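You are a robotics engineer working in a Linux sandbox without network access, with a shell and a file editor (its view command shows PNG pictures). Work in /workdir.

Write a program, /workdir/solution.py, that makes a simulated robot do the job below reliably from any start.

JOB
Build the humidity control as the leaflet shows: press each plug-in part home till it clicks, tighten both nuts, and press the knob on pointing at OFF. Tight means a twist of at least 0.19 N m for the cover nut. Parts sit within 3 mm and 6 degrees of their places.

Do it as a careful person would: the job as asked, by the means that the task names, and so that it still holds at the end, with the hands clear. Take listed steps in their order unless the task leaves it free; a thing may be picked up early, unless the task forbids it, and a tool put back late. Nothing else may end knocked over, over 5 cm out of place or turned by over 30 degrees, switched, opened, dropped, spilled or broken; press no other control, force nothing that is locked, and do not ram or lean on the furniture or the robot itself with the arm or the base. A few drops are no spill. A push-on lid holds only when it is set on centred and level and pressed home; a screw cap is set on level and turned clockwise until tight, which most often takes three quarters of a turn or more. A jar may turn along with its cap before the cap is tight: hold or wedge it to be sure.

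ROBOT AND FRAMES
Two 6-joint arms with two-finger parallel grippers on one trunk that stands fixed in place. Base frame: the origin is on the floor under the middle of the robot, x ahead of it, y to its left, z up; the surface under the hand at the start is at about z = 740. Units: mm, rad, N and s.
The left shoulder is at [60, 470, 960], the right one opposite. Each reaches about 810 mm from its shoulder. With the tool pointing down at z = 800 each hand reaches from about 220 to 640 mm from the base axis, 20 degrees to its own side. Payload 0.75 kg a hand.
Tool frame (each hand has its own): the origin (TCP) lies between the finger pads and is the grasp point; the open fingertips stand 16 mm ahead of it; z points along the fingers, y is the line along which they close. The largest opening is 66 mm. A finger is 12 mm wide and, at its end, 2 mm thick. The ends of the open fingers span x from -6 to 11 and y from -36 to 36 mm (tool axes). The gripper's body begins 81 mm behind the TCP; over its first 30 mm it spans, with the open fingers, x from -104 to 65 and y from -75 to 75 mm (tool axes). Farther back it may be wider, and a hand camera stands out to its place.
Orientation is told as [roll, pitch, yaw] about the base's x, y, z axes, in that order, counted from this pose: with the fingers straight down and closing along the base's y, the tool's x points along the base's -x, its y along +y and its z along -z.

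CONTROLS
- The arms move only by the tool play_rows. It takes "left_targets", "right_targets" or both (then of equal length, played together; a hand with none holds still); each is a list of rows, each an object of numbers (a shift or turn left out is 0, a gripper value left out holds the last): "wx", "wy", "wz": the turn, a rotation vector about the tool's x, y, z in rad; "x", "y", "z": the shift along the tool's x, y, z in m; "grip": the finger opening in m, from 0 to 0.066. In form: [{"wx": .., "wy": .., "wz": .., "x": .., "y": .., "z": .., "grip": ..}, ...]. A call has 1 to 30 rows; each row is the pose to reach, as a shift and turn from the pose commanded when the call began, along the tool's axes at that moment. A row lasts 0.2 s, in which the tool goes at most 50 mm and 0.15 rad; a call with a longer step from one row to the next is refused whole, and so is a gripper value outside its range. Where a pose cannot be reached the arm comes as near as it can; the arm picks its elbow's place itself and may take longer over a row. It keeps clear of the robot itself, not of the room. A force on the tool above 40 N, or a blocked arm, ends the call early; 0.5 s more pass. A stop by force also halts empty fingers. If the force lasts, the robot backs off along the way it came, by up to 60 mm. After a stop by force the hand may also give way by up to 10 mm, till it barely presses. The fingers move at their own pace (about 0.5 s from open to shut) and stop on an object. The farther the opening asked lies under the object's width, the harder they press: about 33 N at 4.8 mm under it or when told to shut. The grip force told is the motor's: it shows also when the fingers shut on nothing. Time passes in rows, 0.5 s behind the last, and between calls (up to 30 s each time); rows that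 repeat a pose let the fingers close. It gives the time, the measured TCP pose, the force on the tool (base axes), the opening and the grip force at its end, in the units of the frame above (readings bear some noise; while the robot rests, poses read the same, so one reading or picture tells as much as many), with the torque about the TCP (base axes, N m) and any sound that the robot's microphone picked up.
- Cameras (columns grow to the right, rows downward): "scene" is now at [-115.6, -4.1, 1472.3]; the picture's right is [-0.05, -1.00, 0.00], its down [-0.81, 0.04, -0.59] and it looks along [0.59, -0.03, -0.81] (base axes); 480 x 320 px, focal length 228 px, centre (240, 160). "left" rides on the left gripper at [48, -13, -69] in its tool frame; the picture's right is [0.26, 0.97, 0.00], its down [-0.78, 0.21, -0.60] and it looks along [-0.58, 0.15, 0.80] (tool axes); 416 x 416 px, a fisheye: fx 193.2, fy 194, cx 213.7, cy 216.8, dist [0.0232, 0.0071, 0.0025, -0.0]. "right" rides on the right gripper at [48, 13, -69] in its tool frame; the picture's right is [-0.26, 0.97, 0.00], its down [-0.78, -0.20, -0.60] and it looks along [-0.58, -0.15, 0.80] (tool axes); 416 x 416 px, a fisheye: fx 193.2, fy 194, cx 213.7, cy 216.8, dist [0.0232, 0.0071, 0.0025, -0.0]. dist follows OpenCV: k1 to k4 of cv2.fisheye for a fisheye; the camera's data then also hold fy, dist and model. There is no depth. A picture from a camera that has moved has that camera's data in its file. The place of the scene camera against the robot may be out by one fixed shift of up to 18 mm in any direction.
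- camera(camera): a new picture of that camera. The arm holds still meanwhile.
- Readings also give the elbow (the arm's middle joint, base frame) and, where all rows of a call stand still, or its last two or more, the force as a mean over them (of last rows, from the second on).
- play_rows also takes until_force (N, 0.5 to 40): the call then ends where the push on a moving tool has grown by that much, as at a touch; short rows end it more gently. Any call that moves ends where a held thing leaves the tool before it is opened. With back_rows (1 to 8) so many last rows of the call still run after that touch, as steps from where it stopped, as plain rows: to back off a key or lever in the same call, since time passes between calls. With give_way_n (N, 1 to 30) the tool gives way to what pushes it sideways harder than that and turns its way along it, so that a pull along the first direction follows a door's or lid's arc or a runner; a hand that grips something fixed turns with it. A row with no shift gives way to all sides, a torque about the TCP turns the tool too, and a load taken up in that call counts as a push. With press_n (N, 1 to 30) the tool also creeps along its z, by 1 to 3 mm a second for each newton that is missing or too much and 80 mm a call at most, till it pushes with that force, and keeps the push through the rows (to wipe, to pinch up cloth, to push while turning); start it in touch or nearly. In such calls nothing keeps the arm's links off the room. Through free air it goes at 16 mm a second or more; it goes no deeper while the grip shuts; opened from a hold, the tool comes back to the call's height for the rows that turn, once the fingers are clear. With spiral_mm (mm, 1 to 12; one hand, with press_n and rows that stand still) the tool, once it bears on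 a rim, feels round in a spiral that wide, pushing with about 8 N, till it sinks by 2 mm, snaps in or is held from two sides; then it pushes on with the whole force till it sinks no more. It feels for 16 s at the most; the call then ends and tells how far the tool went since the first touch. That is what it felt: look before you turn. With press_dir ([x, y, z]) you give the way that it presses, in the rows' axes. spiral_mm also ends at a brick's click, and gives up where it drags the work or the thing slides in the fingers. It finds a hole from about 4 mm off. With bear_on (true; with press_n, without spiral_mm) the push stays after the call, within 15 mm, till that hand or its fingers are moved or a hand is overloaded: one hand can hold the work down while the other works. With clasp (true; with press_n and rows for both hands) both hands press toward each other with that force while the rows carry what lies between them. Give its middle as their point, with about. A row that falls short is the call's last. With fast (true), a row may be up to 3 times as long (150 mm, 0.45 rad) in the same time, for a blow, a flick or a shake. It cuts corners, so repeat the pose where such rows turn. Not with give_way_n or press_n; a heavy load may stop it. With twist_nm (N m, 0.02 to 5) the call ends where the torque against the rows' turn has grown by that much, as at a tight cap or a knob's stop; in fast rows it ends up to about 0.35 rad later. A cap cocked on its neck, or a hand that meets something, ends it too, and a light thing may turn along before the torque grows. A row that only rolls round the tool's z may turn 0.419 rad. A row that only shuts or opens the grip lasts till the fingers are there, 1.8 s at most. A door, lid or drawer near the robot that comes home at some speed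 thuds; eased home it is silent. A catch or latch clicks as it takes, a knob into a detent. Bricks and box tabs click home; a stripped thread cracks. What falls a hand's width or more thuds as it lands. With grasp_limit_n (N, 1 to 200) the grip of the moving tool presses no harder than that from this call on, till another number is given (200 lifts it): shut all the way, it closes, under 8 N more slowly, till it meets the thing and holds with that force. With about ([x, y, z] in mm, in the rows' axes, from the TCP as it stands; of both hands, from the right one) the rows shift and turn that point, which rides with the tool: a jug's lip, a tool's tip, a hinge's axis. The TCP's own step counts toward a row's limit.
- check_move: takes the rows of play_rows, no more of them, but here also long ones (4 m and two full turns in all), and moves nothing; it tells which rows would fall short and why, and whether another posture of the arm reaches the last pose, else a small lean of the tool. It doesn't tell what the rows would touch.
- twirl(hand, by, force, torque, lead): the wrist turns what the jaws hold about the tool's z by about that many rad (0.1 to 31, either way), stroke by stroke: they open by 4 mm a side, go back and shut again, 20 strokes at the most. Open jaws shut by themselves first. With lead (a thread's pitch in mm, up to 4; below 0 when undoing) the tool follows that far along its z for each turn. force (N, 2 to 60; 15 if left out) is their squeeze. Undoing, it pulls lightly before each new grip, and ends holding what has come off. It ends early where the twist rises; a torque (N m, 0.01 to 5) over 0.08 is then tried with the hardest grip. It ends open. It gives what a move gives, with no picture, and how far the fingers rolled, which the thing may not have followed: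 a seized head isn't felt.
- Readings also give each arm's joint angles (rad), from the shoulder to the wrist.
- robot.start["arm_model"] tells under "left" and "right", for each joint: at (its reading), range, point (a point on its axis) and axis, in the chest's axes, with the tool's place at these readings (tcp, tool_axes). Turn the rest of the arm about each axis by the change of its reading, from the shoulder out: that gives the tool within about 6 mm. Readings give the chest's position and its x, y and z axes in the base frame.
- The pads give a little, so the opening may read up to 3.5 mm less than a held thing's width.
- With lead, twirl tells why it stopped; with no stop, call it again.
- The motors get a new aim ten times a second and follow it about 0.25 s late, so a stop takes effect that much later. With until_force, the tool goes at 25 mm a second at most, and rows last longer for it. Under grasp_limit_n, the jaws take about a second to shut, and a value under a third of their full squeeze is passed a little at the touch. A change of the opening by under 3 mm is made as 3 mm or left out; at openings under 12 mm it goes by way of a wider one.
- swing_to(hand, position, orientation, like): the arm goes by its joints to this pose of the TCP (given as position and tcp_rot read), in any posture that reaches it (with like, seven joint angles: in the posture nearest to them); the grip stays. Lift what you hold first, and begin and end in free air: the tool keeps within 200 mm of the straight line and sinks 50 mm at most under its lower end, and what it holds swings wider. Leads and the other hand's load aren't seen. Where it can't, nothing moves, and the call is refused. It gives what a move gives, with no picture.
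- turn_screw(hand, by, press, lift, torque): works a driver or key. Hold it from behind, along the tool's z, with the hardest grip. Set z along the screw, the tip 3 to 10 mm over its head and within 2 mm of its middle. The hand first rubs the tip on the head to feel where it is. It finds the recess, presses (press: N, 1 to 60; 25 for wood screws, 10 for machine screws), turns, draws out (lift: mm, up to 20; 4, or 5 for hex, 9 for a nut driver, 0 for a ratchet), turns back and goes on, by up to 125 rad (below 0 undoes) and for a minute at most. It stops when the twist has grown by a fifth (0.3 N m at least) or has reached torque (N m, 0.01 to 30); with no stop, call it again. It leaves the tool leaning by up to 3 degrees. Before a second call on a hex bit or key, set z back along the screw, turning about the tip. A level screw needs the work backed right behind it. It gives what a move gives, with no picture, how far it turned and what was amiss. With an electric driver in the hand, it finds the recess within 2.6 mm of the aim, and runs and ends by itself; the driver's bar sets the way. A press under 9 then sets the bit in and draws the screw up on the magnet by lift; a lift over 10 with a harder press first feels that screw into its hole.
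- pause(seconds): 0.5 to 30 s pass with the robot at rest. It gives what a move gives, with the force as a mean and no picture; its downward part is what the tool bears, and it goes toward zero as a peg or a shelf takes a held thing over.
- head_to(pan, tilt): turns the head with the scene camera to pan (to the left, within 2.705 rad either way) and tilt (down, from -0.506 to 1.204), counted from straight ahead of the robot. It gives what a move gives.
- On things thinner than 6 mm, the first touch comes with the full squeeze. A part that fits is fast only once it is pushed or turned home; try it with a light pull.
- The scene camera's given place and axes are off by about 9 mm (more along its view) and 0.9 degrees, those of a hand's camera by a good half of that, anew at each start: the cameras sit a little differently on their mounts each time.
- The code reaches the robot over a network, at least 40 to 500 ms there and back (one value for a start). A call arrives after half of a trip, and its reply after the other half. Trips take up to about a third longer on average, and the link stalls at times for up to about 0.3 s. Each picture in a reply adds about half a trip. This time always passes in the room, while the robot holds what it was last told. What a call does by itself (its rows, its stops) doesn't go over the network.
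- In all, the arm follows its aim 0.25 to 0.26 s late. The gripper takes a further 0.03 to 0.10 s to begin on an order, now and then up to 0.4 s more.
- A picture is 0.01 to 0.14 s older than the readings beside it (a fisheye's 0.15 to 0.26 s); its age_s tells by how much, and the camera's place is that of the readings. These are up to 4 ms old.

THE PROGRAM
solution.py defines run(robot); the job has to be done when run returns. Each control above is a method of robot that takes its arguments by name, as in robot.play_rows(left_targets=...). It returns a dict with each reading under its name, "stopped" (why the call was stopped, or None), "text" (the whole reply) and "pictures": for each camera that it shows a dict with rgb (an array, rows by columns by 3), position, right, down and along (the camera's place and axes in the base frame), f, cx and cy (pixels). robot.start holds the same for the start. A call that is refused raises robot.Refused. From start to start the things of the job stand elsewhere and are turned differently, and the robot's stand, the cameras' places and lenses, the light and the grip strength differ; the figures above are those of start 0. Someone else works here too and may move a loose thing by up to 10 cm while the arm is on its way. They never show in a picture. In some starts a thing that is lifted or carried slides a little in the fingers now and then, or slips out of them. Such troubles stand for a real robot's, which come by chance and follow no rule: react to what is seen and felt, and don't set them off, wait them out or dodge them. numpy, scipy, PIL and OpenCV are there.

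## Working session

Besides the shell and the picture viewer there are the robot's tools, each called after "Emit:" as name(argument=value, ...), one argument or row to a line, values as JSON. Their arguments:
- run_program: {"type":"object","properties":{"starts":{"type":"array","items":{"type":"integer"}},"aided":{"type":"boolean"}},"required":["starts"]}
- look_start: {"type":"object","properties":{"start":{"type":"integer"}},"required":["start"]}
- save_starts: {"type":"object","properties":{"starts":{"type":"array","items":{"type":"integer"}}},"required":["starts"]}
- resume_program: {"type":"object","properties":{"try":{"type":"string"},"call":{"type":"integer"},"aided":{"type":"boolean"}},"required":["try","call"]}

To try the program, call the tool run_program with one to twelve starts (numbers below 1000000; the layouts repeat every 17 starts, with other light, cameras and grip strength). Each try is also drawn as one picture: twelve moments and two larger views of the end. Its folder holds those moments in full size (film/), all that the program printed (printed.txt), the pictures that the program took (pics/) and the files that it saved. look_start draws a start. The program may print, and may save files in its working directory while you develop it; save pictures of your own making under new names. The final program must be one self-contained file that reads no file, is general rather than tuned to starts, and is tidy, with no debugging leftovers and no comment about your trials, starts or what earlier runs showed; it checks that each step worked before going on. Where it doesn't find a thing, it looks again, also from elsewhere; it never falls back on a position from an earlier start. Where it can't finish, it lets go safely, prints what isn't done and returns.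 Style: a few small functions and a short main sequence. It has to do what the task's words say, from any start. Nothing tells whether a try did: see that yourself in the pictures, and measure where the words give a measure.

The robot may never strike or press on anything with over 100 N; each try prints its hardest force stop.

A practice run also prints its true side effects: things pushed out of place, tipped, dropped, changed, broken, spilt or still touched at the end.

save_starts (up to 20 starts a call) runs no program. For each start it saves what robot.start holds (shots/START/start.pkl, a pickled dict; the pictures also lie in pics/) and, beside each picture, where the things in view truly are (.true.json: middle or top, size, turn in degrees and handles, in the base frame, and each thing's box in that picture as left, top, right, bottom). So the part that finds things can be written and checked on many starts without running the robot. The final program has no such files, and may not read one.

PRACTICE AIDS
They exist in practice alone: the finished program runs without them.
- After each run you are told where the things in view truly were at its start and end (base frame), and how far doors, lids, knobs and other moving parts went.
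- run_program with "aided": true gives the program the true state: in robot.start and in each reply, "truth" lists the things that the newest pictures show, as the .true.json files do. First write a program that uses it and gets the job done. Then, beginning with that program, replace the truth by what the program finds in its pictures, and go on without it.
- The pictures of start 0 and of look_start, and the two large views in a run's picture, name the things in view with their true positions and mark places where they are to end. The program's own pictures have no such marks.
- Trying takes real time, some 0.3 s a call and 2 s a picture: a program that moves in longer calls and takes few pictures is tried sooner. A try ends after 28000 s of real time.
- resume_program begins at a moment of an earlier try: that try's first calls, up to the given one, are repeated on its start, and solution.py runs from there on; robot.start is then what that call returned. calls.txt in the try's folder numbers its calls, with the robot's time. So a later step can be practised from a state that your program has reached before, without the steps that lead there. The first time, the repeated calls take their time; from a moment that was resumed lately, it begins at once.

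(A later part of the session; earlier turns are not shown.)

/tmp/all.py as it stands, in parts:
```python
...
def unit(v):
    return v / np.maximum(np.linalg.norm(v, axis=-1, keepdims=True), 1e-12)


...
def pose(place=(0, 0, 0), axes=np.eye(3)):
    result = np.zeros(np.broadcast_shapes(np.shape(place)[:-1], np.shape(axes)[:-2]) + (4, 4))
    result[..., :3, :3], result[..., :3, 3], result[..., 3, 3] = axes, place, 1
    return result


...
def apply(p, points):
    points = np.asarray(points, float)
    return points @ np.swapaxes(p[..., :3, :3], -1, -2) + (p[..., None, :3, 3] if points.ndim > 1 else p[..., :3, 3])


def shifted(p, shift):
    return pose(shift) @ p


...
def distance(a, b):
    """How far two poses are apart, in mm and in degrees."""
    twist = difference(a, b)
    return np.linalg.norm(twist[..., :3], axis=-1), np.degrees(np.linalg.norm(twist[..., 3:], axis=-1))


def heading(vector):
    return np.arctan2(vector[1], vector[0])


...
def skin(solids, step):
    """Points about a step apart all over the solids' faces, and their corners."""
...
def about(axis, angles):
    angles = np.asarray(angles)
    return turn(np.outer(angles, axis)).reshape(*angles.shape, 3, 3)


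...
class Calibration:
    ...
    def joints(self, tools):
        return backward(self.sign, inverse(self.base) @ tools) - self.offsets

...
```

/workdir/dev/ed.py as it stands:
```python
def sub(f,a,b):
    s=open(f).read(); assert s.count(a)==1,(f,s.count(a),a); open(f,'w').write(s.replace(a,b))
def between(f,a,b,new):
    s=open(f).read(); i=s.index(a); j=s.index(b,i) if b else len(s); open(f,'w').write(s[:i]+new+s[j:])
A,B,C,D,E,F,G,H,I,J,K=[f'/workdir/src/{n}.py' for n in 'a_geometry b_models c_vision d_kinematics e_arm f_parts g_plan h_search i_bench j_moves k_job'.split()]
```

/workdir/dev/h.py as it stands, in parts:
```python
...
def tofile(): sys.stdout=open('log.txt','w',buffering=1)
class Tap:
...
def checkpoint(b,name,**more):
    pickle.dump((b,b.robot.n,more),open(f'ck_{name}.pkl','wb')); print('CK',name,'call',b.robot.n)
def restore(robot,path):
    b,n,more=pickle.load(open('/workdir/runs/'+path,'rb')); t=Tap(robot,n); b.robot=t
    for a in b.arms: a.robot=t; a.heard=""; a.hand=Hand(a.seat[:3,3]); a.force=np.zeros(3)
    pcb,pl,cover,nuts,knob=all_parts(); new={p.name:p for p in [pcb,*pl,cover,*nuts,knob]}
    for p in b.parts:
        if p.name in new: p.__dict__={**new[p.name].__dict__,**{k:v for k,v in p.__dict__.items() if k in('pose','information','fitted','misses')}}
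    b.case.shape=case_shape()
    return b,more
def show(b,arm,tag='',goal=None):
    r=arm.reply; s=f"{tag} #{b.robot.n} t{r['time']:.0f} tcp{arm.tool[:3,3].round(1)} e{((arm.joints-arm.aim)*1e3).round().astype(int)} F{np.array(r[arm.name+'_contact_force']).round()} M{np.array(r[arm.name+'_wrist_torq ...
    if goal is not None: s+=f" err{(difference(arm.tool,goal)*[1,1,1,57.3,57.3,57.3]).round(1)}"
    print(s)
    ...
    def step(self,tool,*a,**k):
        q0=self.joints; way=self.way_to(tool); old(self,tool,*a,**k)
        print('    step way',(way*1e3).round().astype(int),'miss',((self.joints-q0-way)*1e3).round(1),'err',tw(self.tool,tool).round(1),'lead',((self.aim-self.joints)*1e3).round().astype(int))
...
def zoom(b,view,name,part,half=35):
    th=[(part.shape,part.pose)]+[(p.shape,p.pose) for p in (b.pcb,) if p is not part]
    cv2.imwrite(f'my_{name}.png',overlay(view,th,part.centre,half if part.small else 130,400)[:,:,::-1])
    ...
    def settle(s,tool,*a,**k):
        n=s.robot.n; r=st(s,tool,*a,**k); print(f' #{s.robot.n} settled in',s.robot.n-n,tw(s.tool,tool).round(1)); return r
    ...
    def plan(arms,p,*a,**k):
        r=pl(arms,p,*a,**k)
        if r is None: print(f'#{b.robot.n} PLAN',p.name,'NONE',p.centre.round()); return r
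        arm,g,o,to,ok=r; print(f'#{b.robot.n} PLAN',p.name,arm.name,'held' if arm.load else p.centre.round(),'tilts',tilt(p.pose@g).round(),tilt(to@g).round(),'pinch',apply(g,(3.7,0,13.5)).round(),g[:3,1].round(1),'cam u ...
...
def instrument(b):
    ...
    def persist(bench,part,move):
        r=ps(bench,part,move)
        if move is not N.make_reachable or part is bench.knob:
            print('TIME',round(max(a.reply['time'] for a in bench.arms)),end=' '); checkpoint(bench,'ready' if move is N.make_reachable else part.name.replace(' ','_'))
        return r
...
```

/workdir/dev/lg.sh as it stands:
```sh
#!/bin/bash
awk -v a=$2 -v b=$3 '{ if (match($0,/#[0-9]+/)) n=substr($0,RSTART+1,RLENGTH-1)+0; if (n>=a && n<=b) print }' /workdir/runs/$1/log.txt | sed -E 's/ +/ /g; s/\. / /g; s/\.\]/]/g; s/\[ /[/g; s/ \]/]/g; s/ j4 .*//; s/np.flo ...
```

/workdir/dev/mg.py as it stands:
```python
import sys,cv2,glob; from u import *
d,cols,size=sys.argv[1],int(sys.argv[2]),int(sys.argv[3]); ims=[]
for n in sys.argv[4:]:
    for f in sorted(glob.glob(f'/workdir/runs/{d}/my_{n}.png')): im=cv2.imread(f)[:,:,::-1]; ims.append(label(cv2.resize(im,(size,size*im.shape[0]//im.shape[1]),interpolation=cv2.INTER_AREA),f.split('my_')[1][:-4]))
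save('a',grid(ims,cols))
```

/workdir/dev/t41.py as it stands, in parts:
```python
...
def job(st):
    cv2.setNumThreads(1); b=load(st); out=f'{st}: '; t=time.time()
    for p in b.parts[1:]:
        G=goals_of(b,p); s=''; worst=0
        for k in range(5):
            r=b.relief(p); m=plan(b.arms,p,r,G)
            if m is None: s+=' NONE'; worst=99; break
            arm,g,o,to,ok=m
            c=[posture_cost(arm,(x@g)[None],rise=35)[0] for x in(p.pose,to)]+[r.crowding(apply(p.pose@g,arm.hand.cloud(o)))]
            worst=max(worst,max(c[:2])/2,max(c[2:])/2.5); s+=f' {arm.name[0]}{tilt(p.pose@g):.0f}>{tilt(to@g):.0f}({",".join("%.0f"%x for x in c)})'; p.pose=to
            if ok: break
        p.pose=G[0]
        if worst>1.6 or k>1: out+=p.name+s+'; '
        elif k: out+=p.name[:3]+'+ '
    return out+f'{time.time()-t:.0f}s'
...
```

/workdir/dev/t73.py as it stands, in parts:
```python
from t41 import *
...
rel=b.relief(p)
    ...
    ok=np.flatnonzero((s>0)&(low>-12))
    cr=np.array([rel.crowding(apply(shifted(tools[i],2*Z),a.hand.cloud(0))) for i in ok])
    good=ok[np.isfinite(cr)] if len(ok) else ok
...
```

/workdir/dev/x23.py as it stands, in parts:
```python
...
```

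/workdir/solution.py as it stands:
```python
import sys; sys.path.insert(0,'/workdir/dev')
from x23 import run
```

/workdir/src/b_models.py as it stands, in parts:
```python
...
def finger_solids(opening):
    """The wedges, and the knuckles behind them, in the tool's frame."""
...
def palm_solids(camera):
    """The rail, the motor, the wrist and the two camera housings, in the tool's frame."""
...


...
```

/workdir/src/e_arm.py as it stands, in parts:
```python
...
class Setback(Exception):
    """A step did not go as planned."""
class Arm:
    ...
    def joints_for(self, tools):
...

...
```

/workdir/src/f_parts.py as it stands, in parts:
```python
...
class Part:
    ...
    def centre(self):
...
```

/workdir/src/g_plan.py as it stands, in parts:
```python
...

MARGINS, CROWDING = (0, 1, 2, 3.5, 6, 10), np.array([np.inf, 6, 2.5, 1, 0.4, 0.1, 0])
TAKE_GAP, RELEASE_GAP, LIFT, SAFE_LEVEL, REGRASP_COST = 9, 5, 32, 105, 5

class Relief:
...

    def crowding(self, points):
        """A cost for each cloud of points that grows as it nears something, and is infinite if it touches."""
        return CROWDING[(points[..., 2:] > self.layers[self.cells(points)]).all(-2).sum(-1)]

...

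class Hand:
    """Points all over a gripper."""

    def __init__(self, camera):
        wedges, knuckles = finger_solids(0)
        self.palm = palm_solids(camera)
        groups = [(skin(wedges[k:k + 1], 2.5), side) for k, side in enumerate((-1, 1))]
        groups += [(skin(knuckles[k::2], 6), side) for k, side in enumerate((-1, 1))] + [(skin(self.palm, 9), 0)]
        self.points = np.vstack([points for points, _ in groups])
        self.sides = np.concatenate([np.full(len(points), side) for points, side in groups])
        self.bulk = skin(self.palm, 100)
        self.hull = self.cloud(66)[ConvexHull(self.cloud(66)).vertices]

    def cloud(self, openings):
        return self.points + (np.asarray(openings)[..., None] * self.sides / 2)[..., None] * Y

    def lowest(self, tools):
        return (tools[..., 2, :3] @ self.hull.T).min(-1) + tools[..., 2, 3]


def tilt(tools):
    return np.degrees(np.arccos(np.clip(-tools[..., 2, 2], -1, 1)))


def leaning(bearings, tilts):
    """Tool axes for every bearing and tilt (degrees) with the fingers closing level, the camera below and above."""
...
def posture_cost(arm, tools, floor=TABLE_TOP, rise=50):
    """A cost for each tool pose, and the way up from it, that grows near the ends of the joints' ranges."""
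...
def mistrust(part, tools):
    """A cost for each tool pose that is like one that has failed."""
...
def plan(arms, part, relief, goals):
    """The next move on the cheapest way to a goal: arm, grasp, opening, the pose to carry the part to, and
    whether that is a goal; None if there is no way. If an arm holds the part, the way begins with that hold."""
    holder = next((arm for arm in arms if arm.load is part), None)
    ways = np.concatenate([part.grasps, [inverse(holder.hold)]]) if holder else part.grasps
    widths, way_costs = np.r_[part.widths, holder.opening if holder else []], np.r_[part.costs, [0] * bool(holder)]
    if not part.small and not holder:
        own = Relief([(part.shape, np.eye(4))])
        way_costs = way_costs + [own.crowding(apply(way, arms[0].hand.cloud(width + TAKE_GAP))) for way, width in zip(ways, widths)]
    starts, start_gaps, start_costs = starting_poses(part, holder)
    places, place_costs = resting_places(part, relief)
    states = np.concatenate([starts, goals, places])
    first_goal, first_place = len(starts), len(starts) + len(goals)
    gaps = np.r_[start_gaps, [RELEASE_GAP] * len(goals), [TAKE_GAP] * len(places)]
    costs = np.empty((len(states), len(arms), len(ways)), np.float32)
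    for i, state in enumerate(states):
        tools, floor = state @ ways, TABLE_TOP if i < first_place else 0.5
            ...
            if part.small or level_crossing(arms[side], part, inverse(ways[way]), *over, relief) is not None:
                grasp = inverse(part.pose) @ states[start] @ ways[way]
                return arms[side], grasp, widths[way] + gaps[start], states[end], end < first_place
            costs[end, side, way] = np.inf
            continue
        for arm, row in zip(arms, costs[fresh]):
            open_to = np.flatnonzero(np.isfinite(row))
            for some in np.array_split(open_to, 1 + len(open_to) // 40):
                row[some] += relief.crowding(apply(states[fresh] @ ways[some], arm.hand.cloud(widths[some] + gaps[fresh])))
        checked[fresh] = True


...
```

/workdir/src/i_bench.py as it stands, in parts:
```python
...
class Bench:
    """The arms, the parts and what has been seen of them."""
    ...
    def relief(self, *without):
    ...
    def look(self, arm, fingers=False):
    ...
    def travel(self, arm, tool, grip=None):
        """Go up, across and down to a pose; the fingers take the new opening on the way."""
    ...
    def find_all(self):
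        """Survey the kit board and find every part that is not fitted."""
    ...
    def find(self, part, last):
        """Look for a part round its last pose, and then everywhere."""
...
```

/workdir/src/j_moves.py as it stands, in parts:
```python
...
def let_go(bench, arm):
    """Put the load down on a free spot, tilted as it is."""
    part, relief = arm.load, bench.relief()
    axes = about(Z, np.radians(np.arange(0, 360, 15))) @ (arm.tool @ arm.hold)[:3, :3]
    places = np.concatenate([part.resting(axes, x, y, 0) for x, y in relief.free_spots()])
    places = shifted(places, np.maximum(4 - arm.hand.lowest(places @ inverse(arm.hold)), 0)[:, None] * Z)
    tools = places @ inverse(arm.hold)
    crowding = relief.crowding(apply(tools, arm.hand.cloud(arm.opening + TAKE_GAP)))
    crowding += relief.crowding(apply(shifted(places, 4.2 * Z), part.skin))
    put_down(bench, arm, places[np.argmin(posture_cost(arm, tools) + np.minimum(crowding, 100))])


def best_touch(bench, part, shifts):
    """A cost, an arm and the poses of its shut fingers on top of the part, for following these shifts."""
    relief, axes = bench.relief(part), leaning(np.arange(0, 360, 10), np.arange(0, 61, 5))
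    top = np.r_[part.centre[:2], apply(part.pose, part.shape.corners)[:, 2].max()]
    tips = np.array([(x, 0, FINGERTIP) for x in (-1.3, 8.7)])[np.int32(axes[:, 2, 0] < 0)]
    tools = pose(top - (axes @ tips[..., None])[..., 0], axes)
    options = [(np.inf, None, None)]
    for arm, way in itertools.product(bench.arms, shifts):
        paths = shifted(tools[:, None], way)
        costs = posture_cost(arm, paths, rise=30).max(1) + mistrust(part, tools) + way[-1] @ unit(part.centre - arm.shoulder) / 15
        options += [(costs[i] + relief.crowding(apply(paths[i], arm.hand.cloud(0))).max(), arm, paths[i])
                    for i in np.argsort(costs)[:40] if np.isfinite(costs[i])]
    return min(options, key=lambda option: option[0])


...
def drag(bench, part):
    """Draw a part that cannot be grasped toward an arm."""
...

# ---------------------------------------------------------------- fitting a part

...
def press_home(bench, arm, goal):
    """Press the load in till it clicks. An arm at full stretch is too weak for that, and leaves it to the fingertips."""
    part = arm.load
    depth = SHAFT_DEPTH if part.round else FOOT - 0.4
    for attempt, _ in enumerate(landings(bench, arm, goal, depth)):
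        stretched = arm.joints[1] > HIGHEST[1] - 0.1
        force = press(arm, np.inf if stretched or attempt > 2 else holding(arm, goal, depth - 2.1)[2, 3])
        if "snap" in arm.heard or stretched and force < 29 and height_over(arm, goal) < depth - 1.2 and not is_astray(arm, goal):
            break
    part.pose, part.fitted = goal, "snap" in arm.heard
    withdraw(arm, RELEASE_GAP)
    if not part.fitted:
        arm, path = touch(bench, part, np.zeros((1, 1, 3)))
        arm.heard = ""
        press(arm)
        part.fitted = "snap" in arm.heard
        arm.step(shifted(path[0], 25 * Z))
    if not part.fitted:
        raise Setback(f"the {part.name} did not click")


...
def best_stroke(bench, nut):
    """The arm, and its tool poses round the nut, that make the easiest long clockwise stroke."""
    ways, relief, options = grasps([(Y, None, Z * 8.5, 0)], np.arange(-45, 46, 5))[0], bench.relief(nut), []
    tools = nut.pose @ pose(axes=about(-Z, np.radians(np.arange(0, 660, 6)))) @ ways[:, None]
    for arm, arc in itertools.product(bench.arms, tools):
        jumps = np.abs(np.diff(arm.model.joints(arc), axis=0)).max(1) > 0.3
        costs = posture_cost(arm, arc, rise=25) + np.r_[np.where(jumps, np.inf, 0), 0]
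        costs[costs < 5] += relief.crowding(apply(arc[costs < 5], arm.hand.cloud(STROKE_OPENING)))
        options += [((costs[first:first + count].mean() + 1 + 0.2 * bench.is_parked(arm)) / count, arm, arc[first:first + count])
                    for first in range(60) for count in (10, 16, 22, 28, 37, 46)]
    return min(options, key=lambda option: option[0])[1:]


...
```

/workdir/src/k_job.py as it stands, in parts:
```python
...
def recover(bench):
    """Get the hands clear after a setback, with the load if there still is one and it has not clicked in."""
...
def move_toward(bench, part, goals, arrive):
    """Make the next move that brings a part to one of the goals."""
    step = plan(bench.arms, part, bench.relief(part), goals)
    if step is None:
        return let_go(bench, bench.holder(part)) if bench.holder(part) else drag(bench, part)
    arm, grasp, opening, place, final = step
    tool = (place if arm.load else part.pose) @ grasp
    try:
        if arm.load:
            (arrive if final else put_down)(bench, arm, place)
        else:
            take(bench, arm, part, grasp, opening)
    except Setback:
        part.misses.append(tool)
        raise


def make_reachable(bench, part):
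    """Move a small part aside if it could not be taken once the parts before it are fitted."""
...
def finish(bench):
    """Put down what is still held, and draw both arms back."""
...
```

```bash
cd /workdir/dev; cat > x24.py <<'EOF'
from h import *
def run(robot):
    tofile(); robot=Tap(robot); b=N.Bench(robot); instrument(b); b.find_all(); checkpoint(b,'survey')
    p=b.plug_ins[0]
    bt=N.best_touch
    def best_touch(*a):
        c,arm,path=bt(*a)
        if arm: print('TOUCH',round(c,1),arm.name,tilt(path[0]).round(),np.degrees(heading(path[0,:3,2])).round(),path[0,2,:2].round(2),arm.joints_for(path[[0,-1]]),(path[-1]-path[0])[:3,3].round())
        return c,arm,path
    N.best_touch=best_touch
    bd=N.Arm.bear_down
    def bear_down(s,*a,**k):
        show(b,s,'before'); zoom(b,b.look(s),f'{robot.n:04}d',p); bd(s,*a,**k); show(b,s,'after'); print(s.reply['text'][:300]); zoom(b,b.look(s),f'{robot.n:04}d',p)
    N.Arm.bear_down=bear_down
    for k in range(3):
        try:
            if p.pose is None: b.find(p,None)
            if N.make_reachable(b,p): print('reachable'); break
        except N.Setback as e: print('SETBACK',e); N.recover(b)
    N.finish(b)
EOF
sed -i 's/from x[0-9]* import/from x24 import/' /workdir/solution.py
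```

```text
(no output)
```

Emit:
run_program(
  starts=[15,32],
)

```text
start 15: the program ran to its end; ended at 331 s after 144 calls; force stops 0; side effects: none; picture: runs/043_start15/film.png
truly, at the start (base frame, mm): circuit board middle [590.0, 145.0, 796.0], turned -90.0 degrees; control cover middle [590.0, -365.0, 783.0], turned -90.0 degrees; plug-in relay middle [496.0, 176.0, 763.0], turned 116.0 degrees; plug-in relay middle [496.0, 287.0, 757.0], turned 112.0 degrees; purple fuse middle [548.0, 25.0, 756.0], turned -134.0 degrees; red fuse middle [657.0, -58.0, 756.0], turned 9.0 degrees; humidity sensor middle [473.0, 10.0, 759.0], turned 58.0 degrees; green terminal plug middle [401.0, -334.0, 758.0], turned 111.0 degrees; orange terminal plug middle [381.0, -179.0, 758.0], turned -132.0 degrees; blue terminal plug middle [451.0, -352.0, 758.0], turned -4.0 degrees; grey terminal plug middle [381.0, -256.0, 758.0], turned 19.0 degrees; cover nut middle [465.0, -402.0, 758.0], turned 127.0 degrees; cover nut middle [438.0, -477.0, 758.0], turned 162.0 degrees; control knob middle [425.0, -110.0, 762.0], turned -20.0 degrees; control kit board middle [520.0, -110.0, 750.0], turned -90.0 degrees; control case middle [565.0, -110.0, 787.0], turned -90.0 degrees
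truly, at the end (base frame, mm): circuit board middle [590.0, 145.0, 796.0], turned -90.0 degrees; control cover middle [590.0, -365.0, 783.0], turned -90.0 degrees; plug-in relay middle [495.0, 176.0, 763.0], turned 116.0 degrees; plug-in relay middle [496.0, 287.0, 757.0], turned 111.0 degrees; purple fuse middle [548.0, 25.0, 756.0], turned -134.0 degrees; red fuse middle [655.0, -58.0, 756.0], turned 11.0 degrees; humidity sensor middle [473.0, 10.0, 759.0], turned 58.0 degrees; green terminal plug middle [400.0, -334.0, 758.0], turned 111.0 degrees; orange terminal plug middle [381.0, -179.0, 758.0], turned -132.0 degrees; blue terminal plug middle [450.0, -353.0, 758.0], turned -4.0 degrees; grey terminal plug middle [381.0, -257.0, 758.0], turned 19.0 degrees; cover nut middle [465.0, -402.0, 758.0], turned 127.0 degrees; cover nut middle [438.0, -477.0, 758.0], turned 162.0 degrees; control knob middle [425.0, -110.0, 762.0], turned -20.0 degrees

start 32: the program ran to its end; ended at 377 s after 137 calls; force stops 0; side effects: none; picture: runs/043_start32/film.png
truly, at the start (base frame, mm): circuit board middle [590.0, 145.0, 796.0], turned -90.0 degrees; control cover middle [590.0, -365.0, 783.0], turned -90.0 degrees; plug-in relay middle [496.0, 176.0, 763.0], turned 116.0 degrees; plug-in relay middle [496.0, 287.0, 757.0], turned 112.0 degrees; purple fuse middle [548.0, 25.0, 756.0], turned -134.0 degrees; red fuse middle [657.0, -58.0, 756.0], turned 9.0 degrees; humidity sensor middle [473.0, 10.0, 759.0], turned 58.0 degrees; green terminal plug middle [400.0, -334.0, 758.0], turned 111.0 degrees; orange terminal plug middle [381.0, -179.0, 758.0], turned -132.0 degrees; blue terminal plug middle [451.0, -353.0, 758.0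], turned -4.0 degrees; grey terminal plug middle [381.0, -257.0, 758.0], turned 19.0 degrees; cover nut middle [465.0, -402.0, 758.0], turned 127.0 degrees; cover nut middle [438.0, -477.0, 758.0], turned 162.0 degrees; control knob middle [425.0, -110.0, 762.0], turned -20.0 degrees; control kit board middle [520.0, -110.0, 750.0], turned -90.0 degrees; control case middle [565.0, -110.0, 787.0], turned -90.0 degrees
truly, at the end (base frame, mm): circuit board middle [590.0, 145.0, 796.0], turned -90.0 degrees; control cover middle [590.0, -365.0, 783.0], turned -90.0 degrees; plug-in relay middle [496.0, 175.0, 763.0], turned 116.0 degrees; plug-in relay middle [496.0, 287.0, 757.0], turned 111.0 degrees; purple fuse middle [548.0, 25.0, 756.0], turned -134.0 degrees; red fuse middle [656.0, -58.0, 756.0], turned 9.0 degrees; humidity sensor middle [473.0, 10.0, 759.0], turned 58.0 degrees; green terminal plug middle [400.0, -334.0, 758.0], turned 111.0 degrees; orange terminal plug middle [381.0, -179.0, 758.0], turned -132.0 degrees; blue terminal plug middle [450.0, -353.0, 758.0], turned -4.0 degrees; grey terminal plug middle [381.0, -257.0, 758.0], turned 19.0 degrees; cover nut middle [465.0, -402.0, 758.0], turned 127.0 degrees; cover nut middle [438.0, -477.0, 758.0], turned 162.0 degrees; control knob middle [425.0, -110.0, 762.0], turned -20.0 degrees
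```

```bash
cd /workdir/dev; for r in 043_start15 043_start32; do ./lg.sh $r 46 200 260 | head -40; done; ls ../runs/043_start15 | grep my_; python mg.py 043_start15 6 250 $(ls ../runs/043_start15 | grep my_ | sed 's/my_//; s/.png//')
```

```text
#46 FOUND 14 views [('cover', [70.0, -255.0, 31.0])]
#46 FOUND 14 views []
CK survey call 46
#46 PLAN red fuse NONE [137 53 4]
#46 PLAN red fuse NONE [137 53 4]
TOUCH 3.0 right 50.0 20.0 [-0.77 0] [[0.65 1.18 0.76 -0.56 0.46 0.8]
 [0.56 1.03 1.09 -0.74 0.28 0.95]] [0 -60 0]
 #55 settled in 5 [2.6 0.5 7.4 1.6 -0.1 -1.2]
before #55 t123 tcp[133.8 51.5 33.2] e[-15 -27 -17 13 -9 125] F[1 0 17] M[0.67 1.61 -0.51] op0.0
after #57 t129 tcp[115 18.1 28] e[33 -26 -18 50 4 -50] F[13 14 6] M[-0.02 0.06 -0.2] op0.0
time: 129.0
left_position: [248.9, 469.1, 1010.0]
left_tcp_rot: [0.002, -0.01, 0.004]
left_contact_force: [0.7, -0.3, -0.3]
left_mean force: [0.06, -0.25, 0.12]
left_wrist_torque: [-0.02, -0.03, -0.03]
left_opening: 66.0
left_gripper_force: 0.0
left_joint angles: [0.007, -0.567, 0.0, 2.257, -0.002, 
#74 FOUND 3 views [('red fuse', [136.0, 53.0, 4.0])]
SETBACK the red fuse did not follow the fingers
 #76 grip [72] 66.0 moved [-0 0 -0.2]
#77 PLAN red fuse NONE [136 53 4]
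#77 PLAN red fuse NONE [136 53 4]
TOUCH 6.1 right 50.0 20.0 [-0.77 0] [[0.65 1.17 0.78 -0.59 0.46 0.83]
 [0.57 1.02 1.1 -0.78 0.28 1]] [0 -60 0]
 #87 settled in 5 [2.3 0.6 6.6 2.2 0.1 -1.4]
before #87 t195 tcp[133 51.2 32.4] e[-10 -24 -17 6 -18 137] F[7 5 14] M[0.31 1.5 -0.87] op0.0
after #89 t201 tcp[115.6 13.1 28.1] e[32 -27 -16 75 9 -75] F[8 12 6] M[-0.05 0.05 -0.24] op0.0
time: 201.2
left_position: [248.8, 469.1, 1010.1]
left_tcp_rot: [0.002, -0.01, 0.004]
left_contact_force: [0.3, -0.1, -0.5]
left_mean force: [-0.09, -0.26, -0.25]
left_wrist_torque: [0.03, -0.02, 0.01]
left_opening: 66.0
left_gripper_force: 0.1
left_joint angles: [0.007, -0.567, 0.0, 2.257, -0.002, 
#106 FOUND 3 views [('red fuse', [136.0, 53.0, 4.0])]
SETBACK the red fuse did not follow the fingers
#46 FOUND 14 views [('cover', [70.0, -255.0, 31.0])]
#46 FOUND 14 views []
CK survey call 46
#46 PLAN red fuse NONE [136 53 4]
#46 PLAN red fuse NONE [136 53 4]
TOUCH 3.1 right 50.0 20.0 [-0.77 0] [[0.65 1.18 0.75 -0.55 0.46 0.79]
 [0.57 1.03 1.08 -0.73 0.28 0.94]] [0 -60 0]
 #54 settled in 4 [1.7 2.2 7.4 1.3 -0.5 -0.7]
before #54 t144 tcp[132.6 53 33.2] e[7 -20 -9 8 -11 89] F[-0 1 16] M[0.48 1.4 -0.32] op0.0
after #56 t151 tcp[123.9 5.6 24.6] e[29 -7 -15 23 -3 -8] F[11 11 5] M[-0.09 0.21 -0.3] op0.0
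time: 151.0
left_position: [246.9, 470.4, 1009.8]
left_tcp_rot: [0.002, -0.01, 0.002]
left_contact_force: [0.4, 0.0, 0.1]
left_mean force: [0.49, 0.37, 0.16]
left_wrist_torque: [-0.02, -0.01, -0.02]
left_opening: 65.6
left_gripper_force: 0.1
left_joint angles: [-0.002, -0.574, 0.0, 2.262, -0.002, 1.
#73 FOUND 3 views [('red fuse', [137.0, 53.0, 4.0])]
SETBACK the red fuse did not follow the fingers
 #75 grip [71.9] 65.9 moved [0.2 0.2 0.2]
#75 PLAN red fuse NONE [137 53 4]
#75 PLAN red fuse NONE [137 53 4]
TOUCH 6.9 right 50.0 20.0 [-0.77 0] [[0.65 1.19 0.75 -0.57 0.47 0.81]
 [0.57 1.03 1.08 -0.76 0.29 0.97]] [0 -60 0]
 #84 settled in 4 [1.8 1.7 6.4 1.5 0.1 -1]
before #84 t226 tcp[133.1 52.5 32.2] e[1 -15 -19 22 -4 90] F[-1 0 15] M[0.49 1.26 -0.43] op0.0
after #86 t233 tcp[122.5 12.8 25.6] e[36 -2 -27 19 -3 -6] F[12 13 5] M[-0.11 0.12 -0.3] op0.0
time: 233.2
left_position: [246.9, 470.3, 1009.9]
left_tcp_rot: [0.002, -0.01, 0.002]
left_contact_force: [0.3, 0.0, 0.4]
left_mean force: [0.03, -0.06, -0.08]
left_wrist_torque: [-0.03, -0.02, -0.01]
left_opening: 65.6
left_gripper_force: 0.1
left_joint angles: [-0.002, -0.574, 0.0, 2.262, -0.002, 
#103 FOUND 3 views [('red fuse', [137.0, 53.0, 4.0])]
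SETBACK the red fuse did not follow the fingers
my_0056d.png
my_0058d.png
my_0088d.png
my_0090d.png
my_0120d.png
my_0122d.png
```

View /workdir/v/a.png

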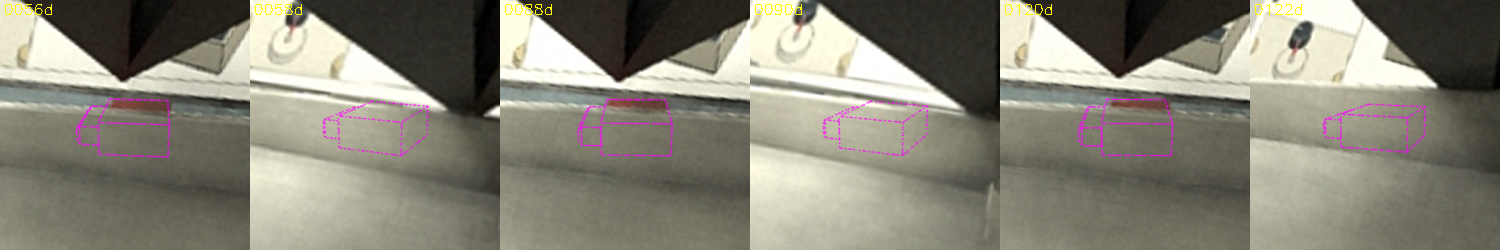

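```bash
cd /workdir/dev; export OMP_NUM_THREADS=1 OPENBLAS_NUM_THREADS=1; grep -n "hand.cloud\|\.cloud(" ../src/*.py | cut -c1-190; cat > /tmp/e4.py <<'EOF'
from ed import *
between(G,'class Hand:','def tilt(','''class Hand:
    """Points all over a gripper."""

    def __init__(self, camera):
        wedges, knuckles = finger_solids(0)
        fingers = [np.vstack([skin(wedges[k:k + 1], 2.5), skin(knuckles[k::2], 5)]) for k in (0, 1)]
        self.points, self.sides = np.vstack(fingers), np.repeat([-1, 1], [len(points) for points in fingers])
        self.palm, self.bulk = skin(palm_solids(camera), 8), skin(palm_solids(camera), 100)
        outside = np.vstack([self.fingers(66), self.palm])
        self.hull = outside[ConvexHull(outside).vertices]

    def fingers(self, openings):
        return self.points + (np.asarray(openings)[..., None] * self.sides / 2)[..., None] * Y

    def crowding(self, relief, tools, openings):
        """The relief's cost for the hand. The palm has to keep further off, as a stud could pass between its points."""
        return np.maximum(relief.crowding(apply(tools, self.fingers(openings))), relief.crowding(apply(tools, self.palm), WIDE_BERTH))

    def lowest(self, tools):
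        return (tools[..., 2, :3] @ self.hull.T).min(-1) + tools[..., 2, 3]


''')
sub(G,'''MARGINS, CROWDING = (0, 1, 2, 3.5, 6, 10), np.array([np.inf, 6, 2.5, 1, 0.4, 0.1, 0])
''','''MARGINS = (0, 1, 2, 3.5, 6, 10)
BERTH, WIDE_BERTH = np.array([[np.inf, 6, 2.5, 1, 0.4, 0.1, 0], [np.inf, np.inf, np.inf, np.inf, 3, 0.7, 0]])
''')
sub(G,'''    def crowding(self, points):''','''    def crowding(self, points, berth=BERTH):''')
sub(G,"return CROWDING[(points","return berth[(points")
sub(G,"own.crowding(apply(way, arms[0].hand.cloud(width + TAKE_GAP)))","arms[0].hand.crowding(own, way, width + TAKE_GAP)")
sub(G,"relief.crowding(apply(states[fresh] @ ways[some], arm.hand.cloud(widths[some] + gaps[fresh])))","arm.hand.crowding(relief, states[fresh] @ ways[some], widths[some] + gaps[fresh])")
sub(J,"relief.crowding(apply(tools, arm.hand.cloud(arm.opening + TAKE_GAP)))","arm.hand.crowding(relief, tools, arm.opening + TAKE_GAP)")
sub(J,"relief.crowding(apply(paths[i], arm.hand.cloud(0)))","arm.hand.crowding(relief, paths[i], 0)")
sub(J,"relief.crowding(apply(arc[costs < 5], arm.hand.cloud(STROKE_OPENING)))","arm.hand.crowding(relief, arc[costs < 5], STROKE_OPENING)")
EOF
PYTHONPATH=. python /tmp/e4.py; grep -n "cloud(" ../src/*.py; sed -i 's/r.crowding(apply(p.pose@g,arm.hand.cloud(o)))/arm.hand.crowding(r,p.pose@g,o)/' t41.py; sed -i 's/rel.crowding(apply(shifted(tools\[i\],2\*Z),a.hand.cloud(0)))/a.hand.crowding(rel,shifted(tools[i],2*Z),0)/' t73.py; python t73.py | tail -8; cat > t74.py <<'EOF'
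from h import *
R=type('R',(),dict(start=None,Refused=Exception))()
b,_=restore(R,'038_start115/ck_first_relay.pkl'); p=b.plug_ins[4]; r=b.relief(p)
arm,g,o,to,ok=plan(b.arms,p,r,p.seat@p.twins)
print(arm.name,arm.model.joints(to@g),tilt(to@g),ok,arm.hand.crowding(r,to@g,o))
print(len(arm.hand.points),len(arm.hand.palm))
b,_=restore(R,'043_start15/ck_survey.pkl'); p=b.plug_ins[0]; relief=b.relief(p)
ways = about(Z, np.radians(np.arange(0, 360, 15)))[:, None, 0] * np.linspace(0, 60, 7)[:, None]
c,arm,path=best_touch(b,p,[way for way in ways if -190 < p.centre[0] + way[-1, 0] < 150 and relief.crowding(apply(shifted(p.pose, way + 3 * Z), p.skin)).max() < 2])
print(c,arm and (tilt(path[0]).round(),np.degrees(heading(path[0,:3,2])).round(),path[0,2,:2].round(2),arm.joints_for(path[[0,-1]]),(path[-1]-path[0])[:3,3].round()))
EOF
python t74.py
```

```text
../src/g_plan.py:56:        self.hull = self.cloud(66)[ConvexHull(self.cloud(66)).vertices]
../src/g_plan.py:158:        way_costs = way_costs + [own.crowding(apply(way, arms[0].hand.cloud(width + TAKE_GAP))) for way, width in zip(ways, widths)]
../src/g_plan.py:191:                row[some] += relief.crowding(apply(states[fresh] @ ways[some], arm.hand.cloud(widths[some] + gaps[fresh])))
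../src/j_moves.py:74:    crowding = relief.crowding(apply(tools, arm.hand.cloud(arm.opening + TAKE_GAP)))
../src/j_moves.py:89:        options += [(costs[i] + relief.crowding(apply(paths[i], arm.hand.cloud(0))).max(), arm, paths[i])
../src/j_moves.py:233:        costs[costs < 5] += relief.crowding(apply(arc[costs < 5], arm.hand.cloud(STROKE_OPENING)))
left 0 0
right 441 157
   51.0 30.0 [-0.75  0.2 ] [ 0.61  1.14  0.88 -0.24  0.29  0.63] 0.085
   51.0 30.0 [-0.67  0.39] [ 0.6   1.14  0.88 -0.23  0.28  0.88] 0.085
   51.0 30.0 [-0.78  0.  ] [ 0.61  1.14  0.88 -0.24  0.29  0.37] 0.085
   51.0 40.0 [-0.75 -0.2 ] [ 0.56  1.14  0.88  0.45  0.3  -0.7 ] 0.083
   51.0 40.0 [-0.78  0.  ] [ 0.56  1.14  0.87  0.45  0.31 -0.44] 0.082
   51.0 40.0 [-0.75  0.2 ] [ 0.55  1.14  0.87  0.46  0.31 -0.19] 0.081
left [ 0.55  1.13  0.75  1.02  0.92 -1.47] 50.000000000000036 True inf
2616 1774
7.787638027052063 (np.float64(45.0), np.float64(30.0), array([-0.71,  0.  ]), array([[ 0.6 ,  1.2 ,  0.68, -0.09,  0.53,  0.21],
       [ 0.51,  1.04,  1.02,  0.05,  0.35,  0.03]]), array([  0., -60.,   0.]))
```

```bash
cd /workdir/dev; sed -i "s/print(s.reply\['text'\]\[:300\]); //" x24.py
```

```text
(no output)
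```

Emit:
run_program(
  starts=[15,32,49],
)

```text
start 15: the program ran to its end; ended at 312 s after 132 calls; force stops 0; side effects: none; picture: runs/044_start15/film.png
truly, at the start (base frame, mm): circuit board middle [590.0, 145.0, 796.0], turned -90.0 degrees; control cover middle [590.0, -365.0, 783.0], turned -90.0 degrees; plug-in relay middle [496.0, 176.0, 763.0], turned 116.0 degrees; plug-in relay middle [496.0, 287.0, 757.0], turned 112.0 degrees; purple fuse middle [548.0, 25.0, 756.0], turned -134.0 degrees; red fuse middle [657.0, -58.0, 756.0], turned 9.0 degrees; humidity sensor middle [473.0, 10.0, 759.0], turned 58.0 degrees; green terminal plug middle [401.0, -334.0, 758.0], turned 111.0 degrees; orange terminal plug middle [381.0, -179.0, 758.0], turned -132.0 degrees; blue terminal plug middle [451.0, -352.0, 758.0], turned -4.0 degrees; grey terminal plug middle [381.0, -256.0, 758.0], turned 19.0 degrees; cover nut middle [465.0, -402.0, 758.0], turned 127.0 degrees; cover nut middle [438.0, -477.0, 758.0], turned 162.0 degrees; control knob middle [425.0, -110.0, 762.0], turned -20.0 degrees; control kit board middle [520.0, -110.0, 750.0], turned -90.0 degrees; control case middle [565.0, -110.0, 787.0], turned -90.0 degrees
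truly, at the end (base frame, mm): circuit board middle [590.0, 145.0, 796.0], turned -90.0 degrees; control cover middle [590.0, -365.0, 783.0], turned -90.0 degrees; plug-in relay middle [496.0, 176.0, 763.0], turned 116.0 degrees; plug-in relay middle [496.0, 287.0, 757.0], turned 112.0 degrees; purple fuse middle [548.0, 25.0, 756.0], turned -134.0 degrees; red fuse middle [657.0, -57.0, 756.0], turned 9.0 degrees; humidity sensor middle [473.0, 10.0, 759.0], turned 58.0 degrees; green terminal plug middle [401.0, -334.0, 758.0], turned 111.0 degrees; orange terminal plug middle [381.0, -179.0, 758.0], turned -132.0 degrees; blue terminal plug middle [451.0, -353.0, 758.0], turned -4.0 degrees; grey terminal plug middle [381.0, -256.0, 758.0], turned 19.0 degrees; cover nut middle [465.0, -402.0, 758.0], turned 127.0 degrees; cover nut middle [438.0, -477.0, 758.0], turned 162.0 degrees; control knob middle [425.0, -110.0, 762.0], turned -20.0 degrees

start 32: the program ran to its end; ended at 362 s after 131 calls; force stops 0; side effects: none; picture: runs/044_start32/film.png
truly, at the start (base frame, mm): circuit board middle [590.0, 145.0, 796.0], turned -90.0 degrees; control cover middle [590.0, -365.0, 783.0], turned -90.0 degrees; plug-in relay middle [496.0, 176.0, 763.0], turned 116.0 degrees; plug-in relay middle [496.0, 287.0, 757.0], turned 112.0 degrees; purple fuse middle [548.0, 25.0, 756.0], turned -134.0 degrees; red fuse middle [657.0, -58.0, 756.0], turned 9.0 degrees; humidity sensor middle [473.0, 10.0, 759.0], turned 58.0 degrees; green terminal plug middle [400.0, -334.0, 758.0], turned 111.0 degrees; orange terminal plug middle [381.0, -179.0, 758.0], turned -132.0 degrees; blue terminal plug middle [451.0, -353.0, 758.0],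 turned -4.0 degrees; grey terminal plug middle [381.0, -257.0, 758.0], turned 19.0 degrees; cover nut middle [465.0, -402.0, 758.0], turned 127.0 degrees; cover nut middle [438.0, -477.0, 758.0], turned 162.0 degrees; control knob middle [425.0, -110.0, 762.0], turned -20.0 degrees; control kit board middle [520.0, -110.0, 750.0], turned -90.0 degrees; control case middle [565.0, -110.0, 787.0], turned -90.0 degrees
truly, at the end (base frame, mm): circuit board middle [590.0, 145.0, 796.0], turned -90.0 degrees; control cover middle [590.0, -365.0, 783.0], turned -90.0 degrees; plug-in relay middle [496.0, 176.0, 763.0], turned 116.0 degrees; plug-in relay middle [496.0, 287.0, 757.0], turned 111.0 degrees; purple fuse middle [548.0, 25.0, 756.0], turned -134.0 degrees; red fuse middle [656.0, -58.0, 756.0], turned 9.0 degrees; humidity sensor middle [473.0, 10.0, 759.0], turned 58.0 degrees; green terminal plug middle [400.0, -334.0, 758.0], turned 111.0 degrees; orange terminal plug middle [381.0, -179.0, 758.0], turned -132.0 degrees; blue terminal plug middle [451.0, -353.0, 758.0], turned -4.0 degrees; grey terminal plug middle [381.0, -257.0, 758.0], turned 19.0 degrees; cover nut middle [465.0, -402.0, 758.0], turned 127.0 degrees; cover nut middle [438.0, -477.0, 758.0], turned 162.0 degrees; control knob middle [425.0, -110.0, 762.0], turned -20.0 degrees

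start 49: the program ran to its end; ended at 192 s after 78 calls; force stops 0; side effects: none; picture: runs/044_start49/film.png
truly, at the start (base frame, mm): circuit board middle [590.0, 145.0, 796.0], turned -90.0 degrees; control cover middle [590.0, -365.0, 783.0], turned -90.0 degrees; plug-in relay middle [496.0, 176.0, 763.0], turned 116.0 degrees; plug-in relay middle [496.0, 287.0, 757.0], turned 112.0 degrees; purple fuse middle [548.0, 25.0, 756.0], turned -134.0 degrees; red fuse middle [657.0, -58.0, 756.0], turned 9.0 degrees; humidity sensor middle [473.0, 10.0, 759.0], turned 58.0 degrees; green terminal plug middle [400.0, -334.0, 758.0], turned 111.0 degrees; orange terminal plug middle [381.0, -179.0, 758.0], turned -132.0 degrees; blue terminal plug middle [451.0, -353.0, 758.0], turned -4.0 degrees; grey terminal plug middle [381.0, -257.0, 758.0], turned 19.0 degrees; cover nut middle [465.0, -402.0, 758.0], turned 127.0 degrees; cover nut middle [438.0, -477.0, 758.0], turned 162.0 degrees; control knob middle [425.0, -110.0, 762.0], turned -20.0 degrees; control kit board middle [520.0, -110.0, 750.0], turned -90.0 degrees; control case middle [565.0, -110.0, 787.0], turned -90.0 degrees
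truly, at the end (base frame, mm): circuit board middle [590.0, 145.0, 796.0], turned -90.0 degrees; control cover middle [564.0, -381.0, 783.0], turned -90.0 degrees; plug-in relay middle [496.0, 176.0, 763.0], turned 117.0 degrees; plug-in relay middle [496.0, 287.0, 757.0], turned 112.0 degrees; purple fuse middle [548.0, 25.0, 756.0], turned -134.0 degrees; red fuse middle [657.0, -58.0, 756.0], turned 9.0 degrees; humidity sensor middle [473.0, 10.0, 759.0], turned 58.0 degrees; green terminal plug middle [400.0, -334.0, 758.0], turned 111.0 degrees; orange terminal plug middle [381.0, -179.0, 758.0], turned -132.0 degrees; blue terminal plug middle [451.0, -353.0, 758.0], turned -4.0 degrees; grey terminal plug middle [381.0, -257.0, 758.0], turned 19.0 degrees; cover nut middle [465.0, -402.0, 758.0], turned 127.0 degrees; cover nut middle [438.0, -477.0, 758.0], turned 162.0 degrees; control knob middle [425.0, -110.0, 762.0], turned -20.0 degrees
```

```bash
cd /workdir/dev; for r in 044_start15 044_start32 044_start49; do ./lg.sh $r 46 200 200 | grep -v "PLAN" | head -16; done;  python mg.py 044_start15 6 250 $(ls ../runs/044_start15 | grep my_ | sed 's/my_//; s/.png//')
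```

```text
#46 FOUND 14 views [('cover', [70.0, -255.0, 31.0])]
#46 FOUND 14 views []
CK survey call 46
TOUCH 7.0 right 45.0 30.0 [-0.71 0] [[0.6 1.19 0.69 -0.09 0.52 0.22]
 [0.51 1.03 1.02 0.04 0.34 0.03]] [0 -60 0]
 #51 settled in 1 [0.8 0.3 1.1 0.1 -0.2 0.1]
before #51 t118 tcp[133.6 50.9 27.3] e[-4 10 5 5 9 -5] F[-4 -2 2] M[-0.04 0.1 -0.04] op0.0
after #53 t124 tcp[131 12 18.2] e[25 48 -27 7 -43 13] F[11 9 6] M[-0.05 0.33 -0.11] op0.0
#70 FOUND 3 views [('red fuse', [137.0, 53.0, 4.0])]
SETBACK the red fuse did not follow the fingers
 #72 grip [72] 66.0 moved [-0.1 -0.2 -0.1]
TOUCH 10.9 right 45.0 30.0 [-0.71 0] [[0.6 1.2 0.69 -0.1 0.52 0.22]
 [0.51 1.03 1.02 0.04 0.34 0.03]] [0 -60 0]
 #80 settled in 2 [0.2 0.8 0.2 0.2 -0.4 -0.2]
before #80 t185 tcp[133.5 51.7 26.4] e[-1 10 12 -7 -4 9] F[-8 -7 2] M[0.1 -0.12 0.02] op0.0
after #82 t191 tcp[131.9 13.4 18.8] e[25 54 -32 3 -41 17] F[12 11 6] M[-0.05 0.25 -0.09] op0.0
#46 FOUND 14 views [('cover', [70.0, -255.0, 31.0])]
#46 FOUND 14 views []
CK survey call 46
TOUCH 8.4 right 45.0 30.0 [-0.71 0] [[0.6 1.21 0.67 -0.09 0.53 0.21]
 [0.52 1.04 1.01 0.05 0.35 0.03]] [0 -60 0]
 #51 settled in 1 [0.7 0.3 -0.4 0.3 -0.3 0.1]
before #51 t140 tcp[133.3 50.9 25.9] e[1 8 14 8 4 -2] F[-9 -7 3] M[-0.02 0.07 -0.04] op0.0
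after #53 t147 tcp[134.6 11.7 17] e[25 61 -43 18 -34 7] F[11 10 5] M[-0.14 0.28 -0.1] op0.0
#70 FOUND 3 views [('red fuse', [137.0, 53.0, 4.0])]
SETBACK the red fuse did not follow the fingers
 #72 grip [71.6] 65.6 moved [0.2 0.1 0.2]
TOUCH 13.1 right 45.0 30.0 [-0.71 0] [[0.6 1.21 0.66 -0.1 0.54 0.22]
 [0.51 1.04 1.01 0.03 0.35 0.05]] [0 -60 0]
 #79 settled in 2 [-0 0.5 -0.5 0.1 -0 0.1]
before #79 t217 tcp[133.2 51.1 25.7] e[-2 12 1 -2 2 0] F[-8 -5 3] M[0.07 -0.17 0.06] op0.0
after #81 t223 tcp[130.5 10.9 19.3] e[23 47 -31 12 -36 10] F[12 9 6] M[-0.09 0.27 -0.12] op0.0
#46 FOUND 14 views [('cover', [70.0, -255.0, 31.0])]
#46 FOUND 14 views []
CK survey call 46
TOUCH 9.5 right 45.0 30.0 [-0.71 0] [[0.6 1.21 0.65 -0.09 0.54 0.21]
 [0.51 1.04 1 0.04 0.35 0.03]] [0 -60 0]
 #51 settled in 1 [0.2 -0.7 -0.2 0.1 -0.1 -0]
before #51 t121 tcp[132.8 50.1 26.1] e[-3 8 16 4 6 -6] F[-9 -7 3] M[-0.03 0.09 0.02] op0.0
after #53 t127 tcp[132 10.8 18.5] e[24 55 -31 -2 -37 23] F[11 10 6] M[-0.11 0.27 -0.1] op0.0
#70 FOUND 3 views [('red fuse', [137.0, 53.0, 4.0])]
SETBACK the red fuse did not follow the fingers
 #72 grip [71.9] 65.9 moved [0.7 0.4 1.9]
SETBACK the red fuse is out of reach
 #74 grip [71.9] 65.9 moved [0.3 -0.3 -0.2]
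SETBACK the red fuse is out of reach
 #76 grip [71.9] 65.9 moved [0 0 0]
```

View /workdir/v/a.png

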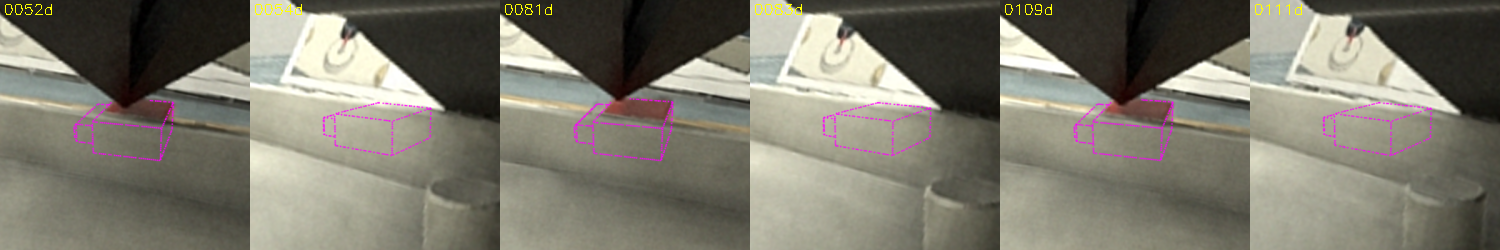

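```bash
cd /workdir/dev; export OMP_NUM_THREADS=1 OPENBLAS_NUM_THREADS=1; cat > /tmp/e5.py <<'EOF'
from ed import *
between(J,'def best_touch(','# ---------------------------------------------------------------- fitting a part','''def best_touch(bench, part, tracks):
    """A cost, an arm and the poses in which its shut fingertips follow the best of some tracks of points."""
    before, after, axes = bench.relief(), bench.relief(part), leaning(np.arange(0, 360, 5), np.arange(0, 61, 3))
    tips = np.array([(x, 0, FINGERTIP) for x in (-1.3, 8.7)])[np.int32(axes[:, 2, 0] < 0)]
    tools, options = pose(-(axes @ tips[..., None])[..., 0], axes), [(np.inf, None, None)]
    for arm, track in itertools.product(bench.arms, tracks):
        paths = shifted(tools[:, None], track)
        costs = posture_cost(arm, paths, rise=30).max(1) + mistrust(part, paths[:, 0])
        costs += (track[-1] - track[0]) @ unit(part.centre - arm.shoulder) / 15
        for i in np.argsort(costs)[:min(np.isfinite(costs).sum(), 60)]:
            crowding = max(arm.hand.crowding(before, shifted(paths[i, 0], 2 * Z), 0), *arm.hand.crowding(after, paths[i], 0))
            options.append((costs[i] + crowding, arm, paths[i]))
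    return min(options, key=lambda option: option[0])


def touch(bench, part, tracks):
    """Set the shut fingertips at the beginning of the best track; returns the arm and its poses along that."""
    _, arm, path = best_touch(bench, part, tracks)
    if arm is None:
        raise Setback(f"the {part.name} is out of reach")
    bench.travel(arm, shifted(path[0], 25 * Z), 0)
    bench.look(arm)
    arm.step(shifted(path[0], 10 * Z))
    arm.settle(shifted(path[0], Z), 1.2, 4, 1.5)
    arm.hold = pose(PINCH)
    return arm, path


def shoving_tracks(part, relief):
    """Tracks that begin low beside a part and push it along where it has room."""
    points = apply(part.pose, part.skin) - part.centre
    for way in about(Z, np.radians(np.arange(0, 360, 15)))[:, 0]:
        middles = part.centre + way * np.linspace(0, 70, 8)[:, None]
        if -190 < middles[-1, 0] < 150 and relief.crowding(points + middles[:, None] + 3 * Z).max() < 2:
            yield middles + way * (np.min(points @ way) - 6) + Z * (points[:, 2].min() + 3)


def shove(bench, part):
    """Push a part that cannot be grasped toward an arm."""
    arm, path = touch(bench, part, list(shoving_tracks(part, bench.relief(part))))
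    for tool in path[1:]:
        arm.step(tool)
    arm.step(shifted(path[-2], 20 * Z))
    before, part.pose = part.pose, None
    bench.find(part, shifted(before, path[-2, :3, 3] - path[0, :3, 3]))
    if distance(part.pose, before)[0] < 5:
        part.misses.append(path[0])
        raise Setback(f"the {part.name} did not move")


''')
sub(J,"touch(bench, part, np.zeros((1, 1, 3)))","touch(bench, part, [apply(goal, [Z * part.size[2]])])")
sub(K,"else drag(bench, part)","else shove(bench, part)")
EOF
PYTHONPATH=. python /tmp/e5.py; cat > t74.py <<'EOF'
from h import *
R=type('R',(),dict(start=None,Refused=Exception))()
for s in (15,32,49):
    b,_=restore(R,f'044_start{s}/ck_survey.pkl'); p=b.plug_ins[0]; relief=b.relief(p); t=time.time()
    tr=list(shoving_tracks(p,relief))
    c,arm,path=best_touch(b,p,tr)
    print(len(tr),c,time.time()-t,arm and (tilt(path[0]).round(),np.degrees(heading(path[0,:3,2])).round(),path[0,2,:2].round(2),arm.joints_for(path[[0,-1]]),(path[-1]-path[0])[:3,3].round(),path[0,:3,3]))
EOF
python t74.py
```

```text
2 inf 0.27861905097961426 None
2 inf 0.20789194107055664 None
2 inf 0.2258615493774414 None
```

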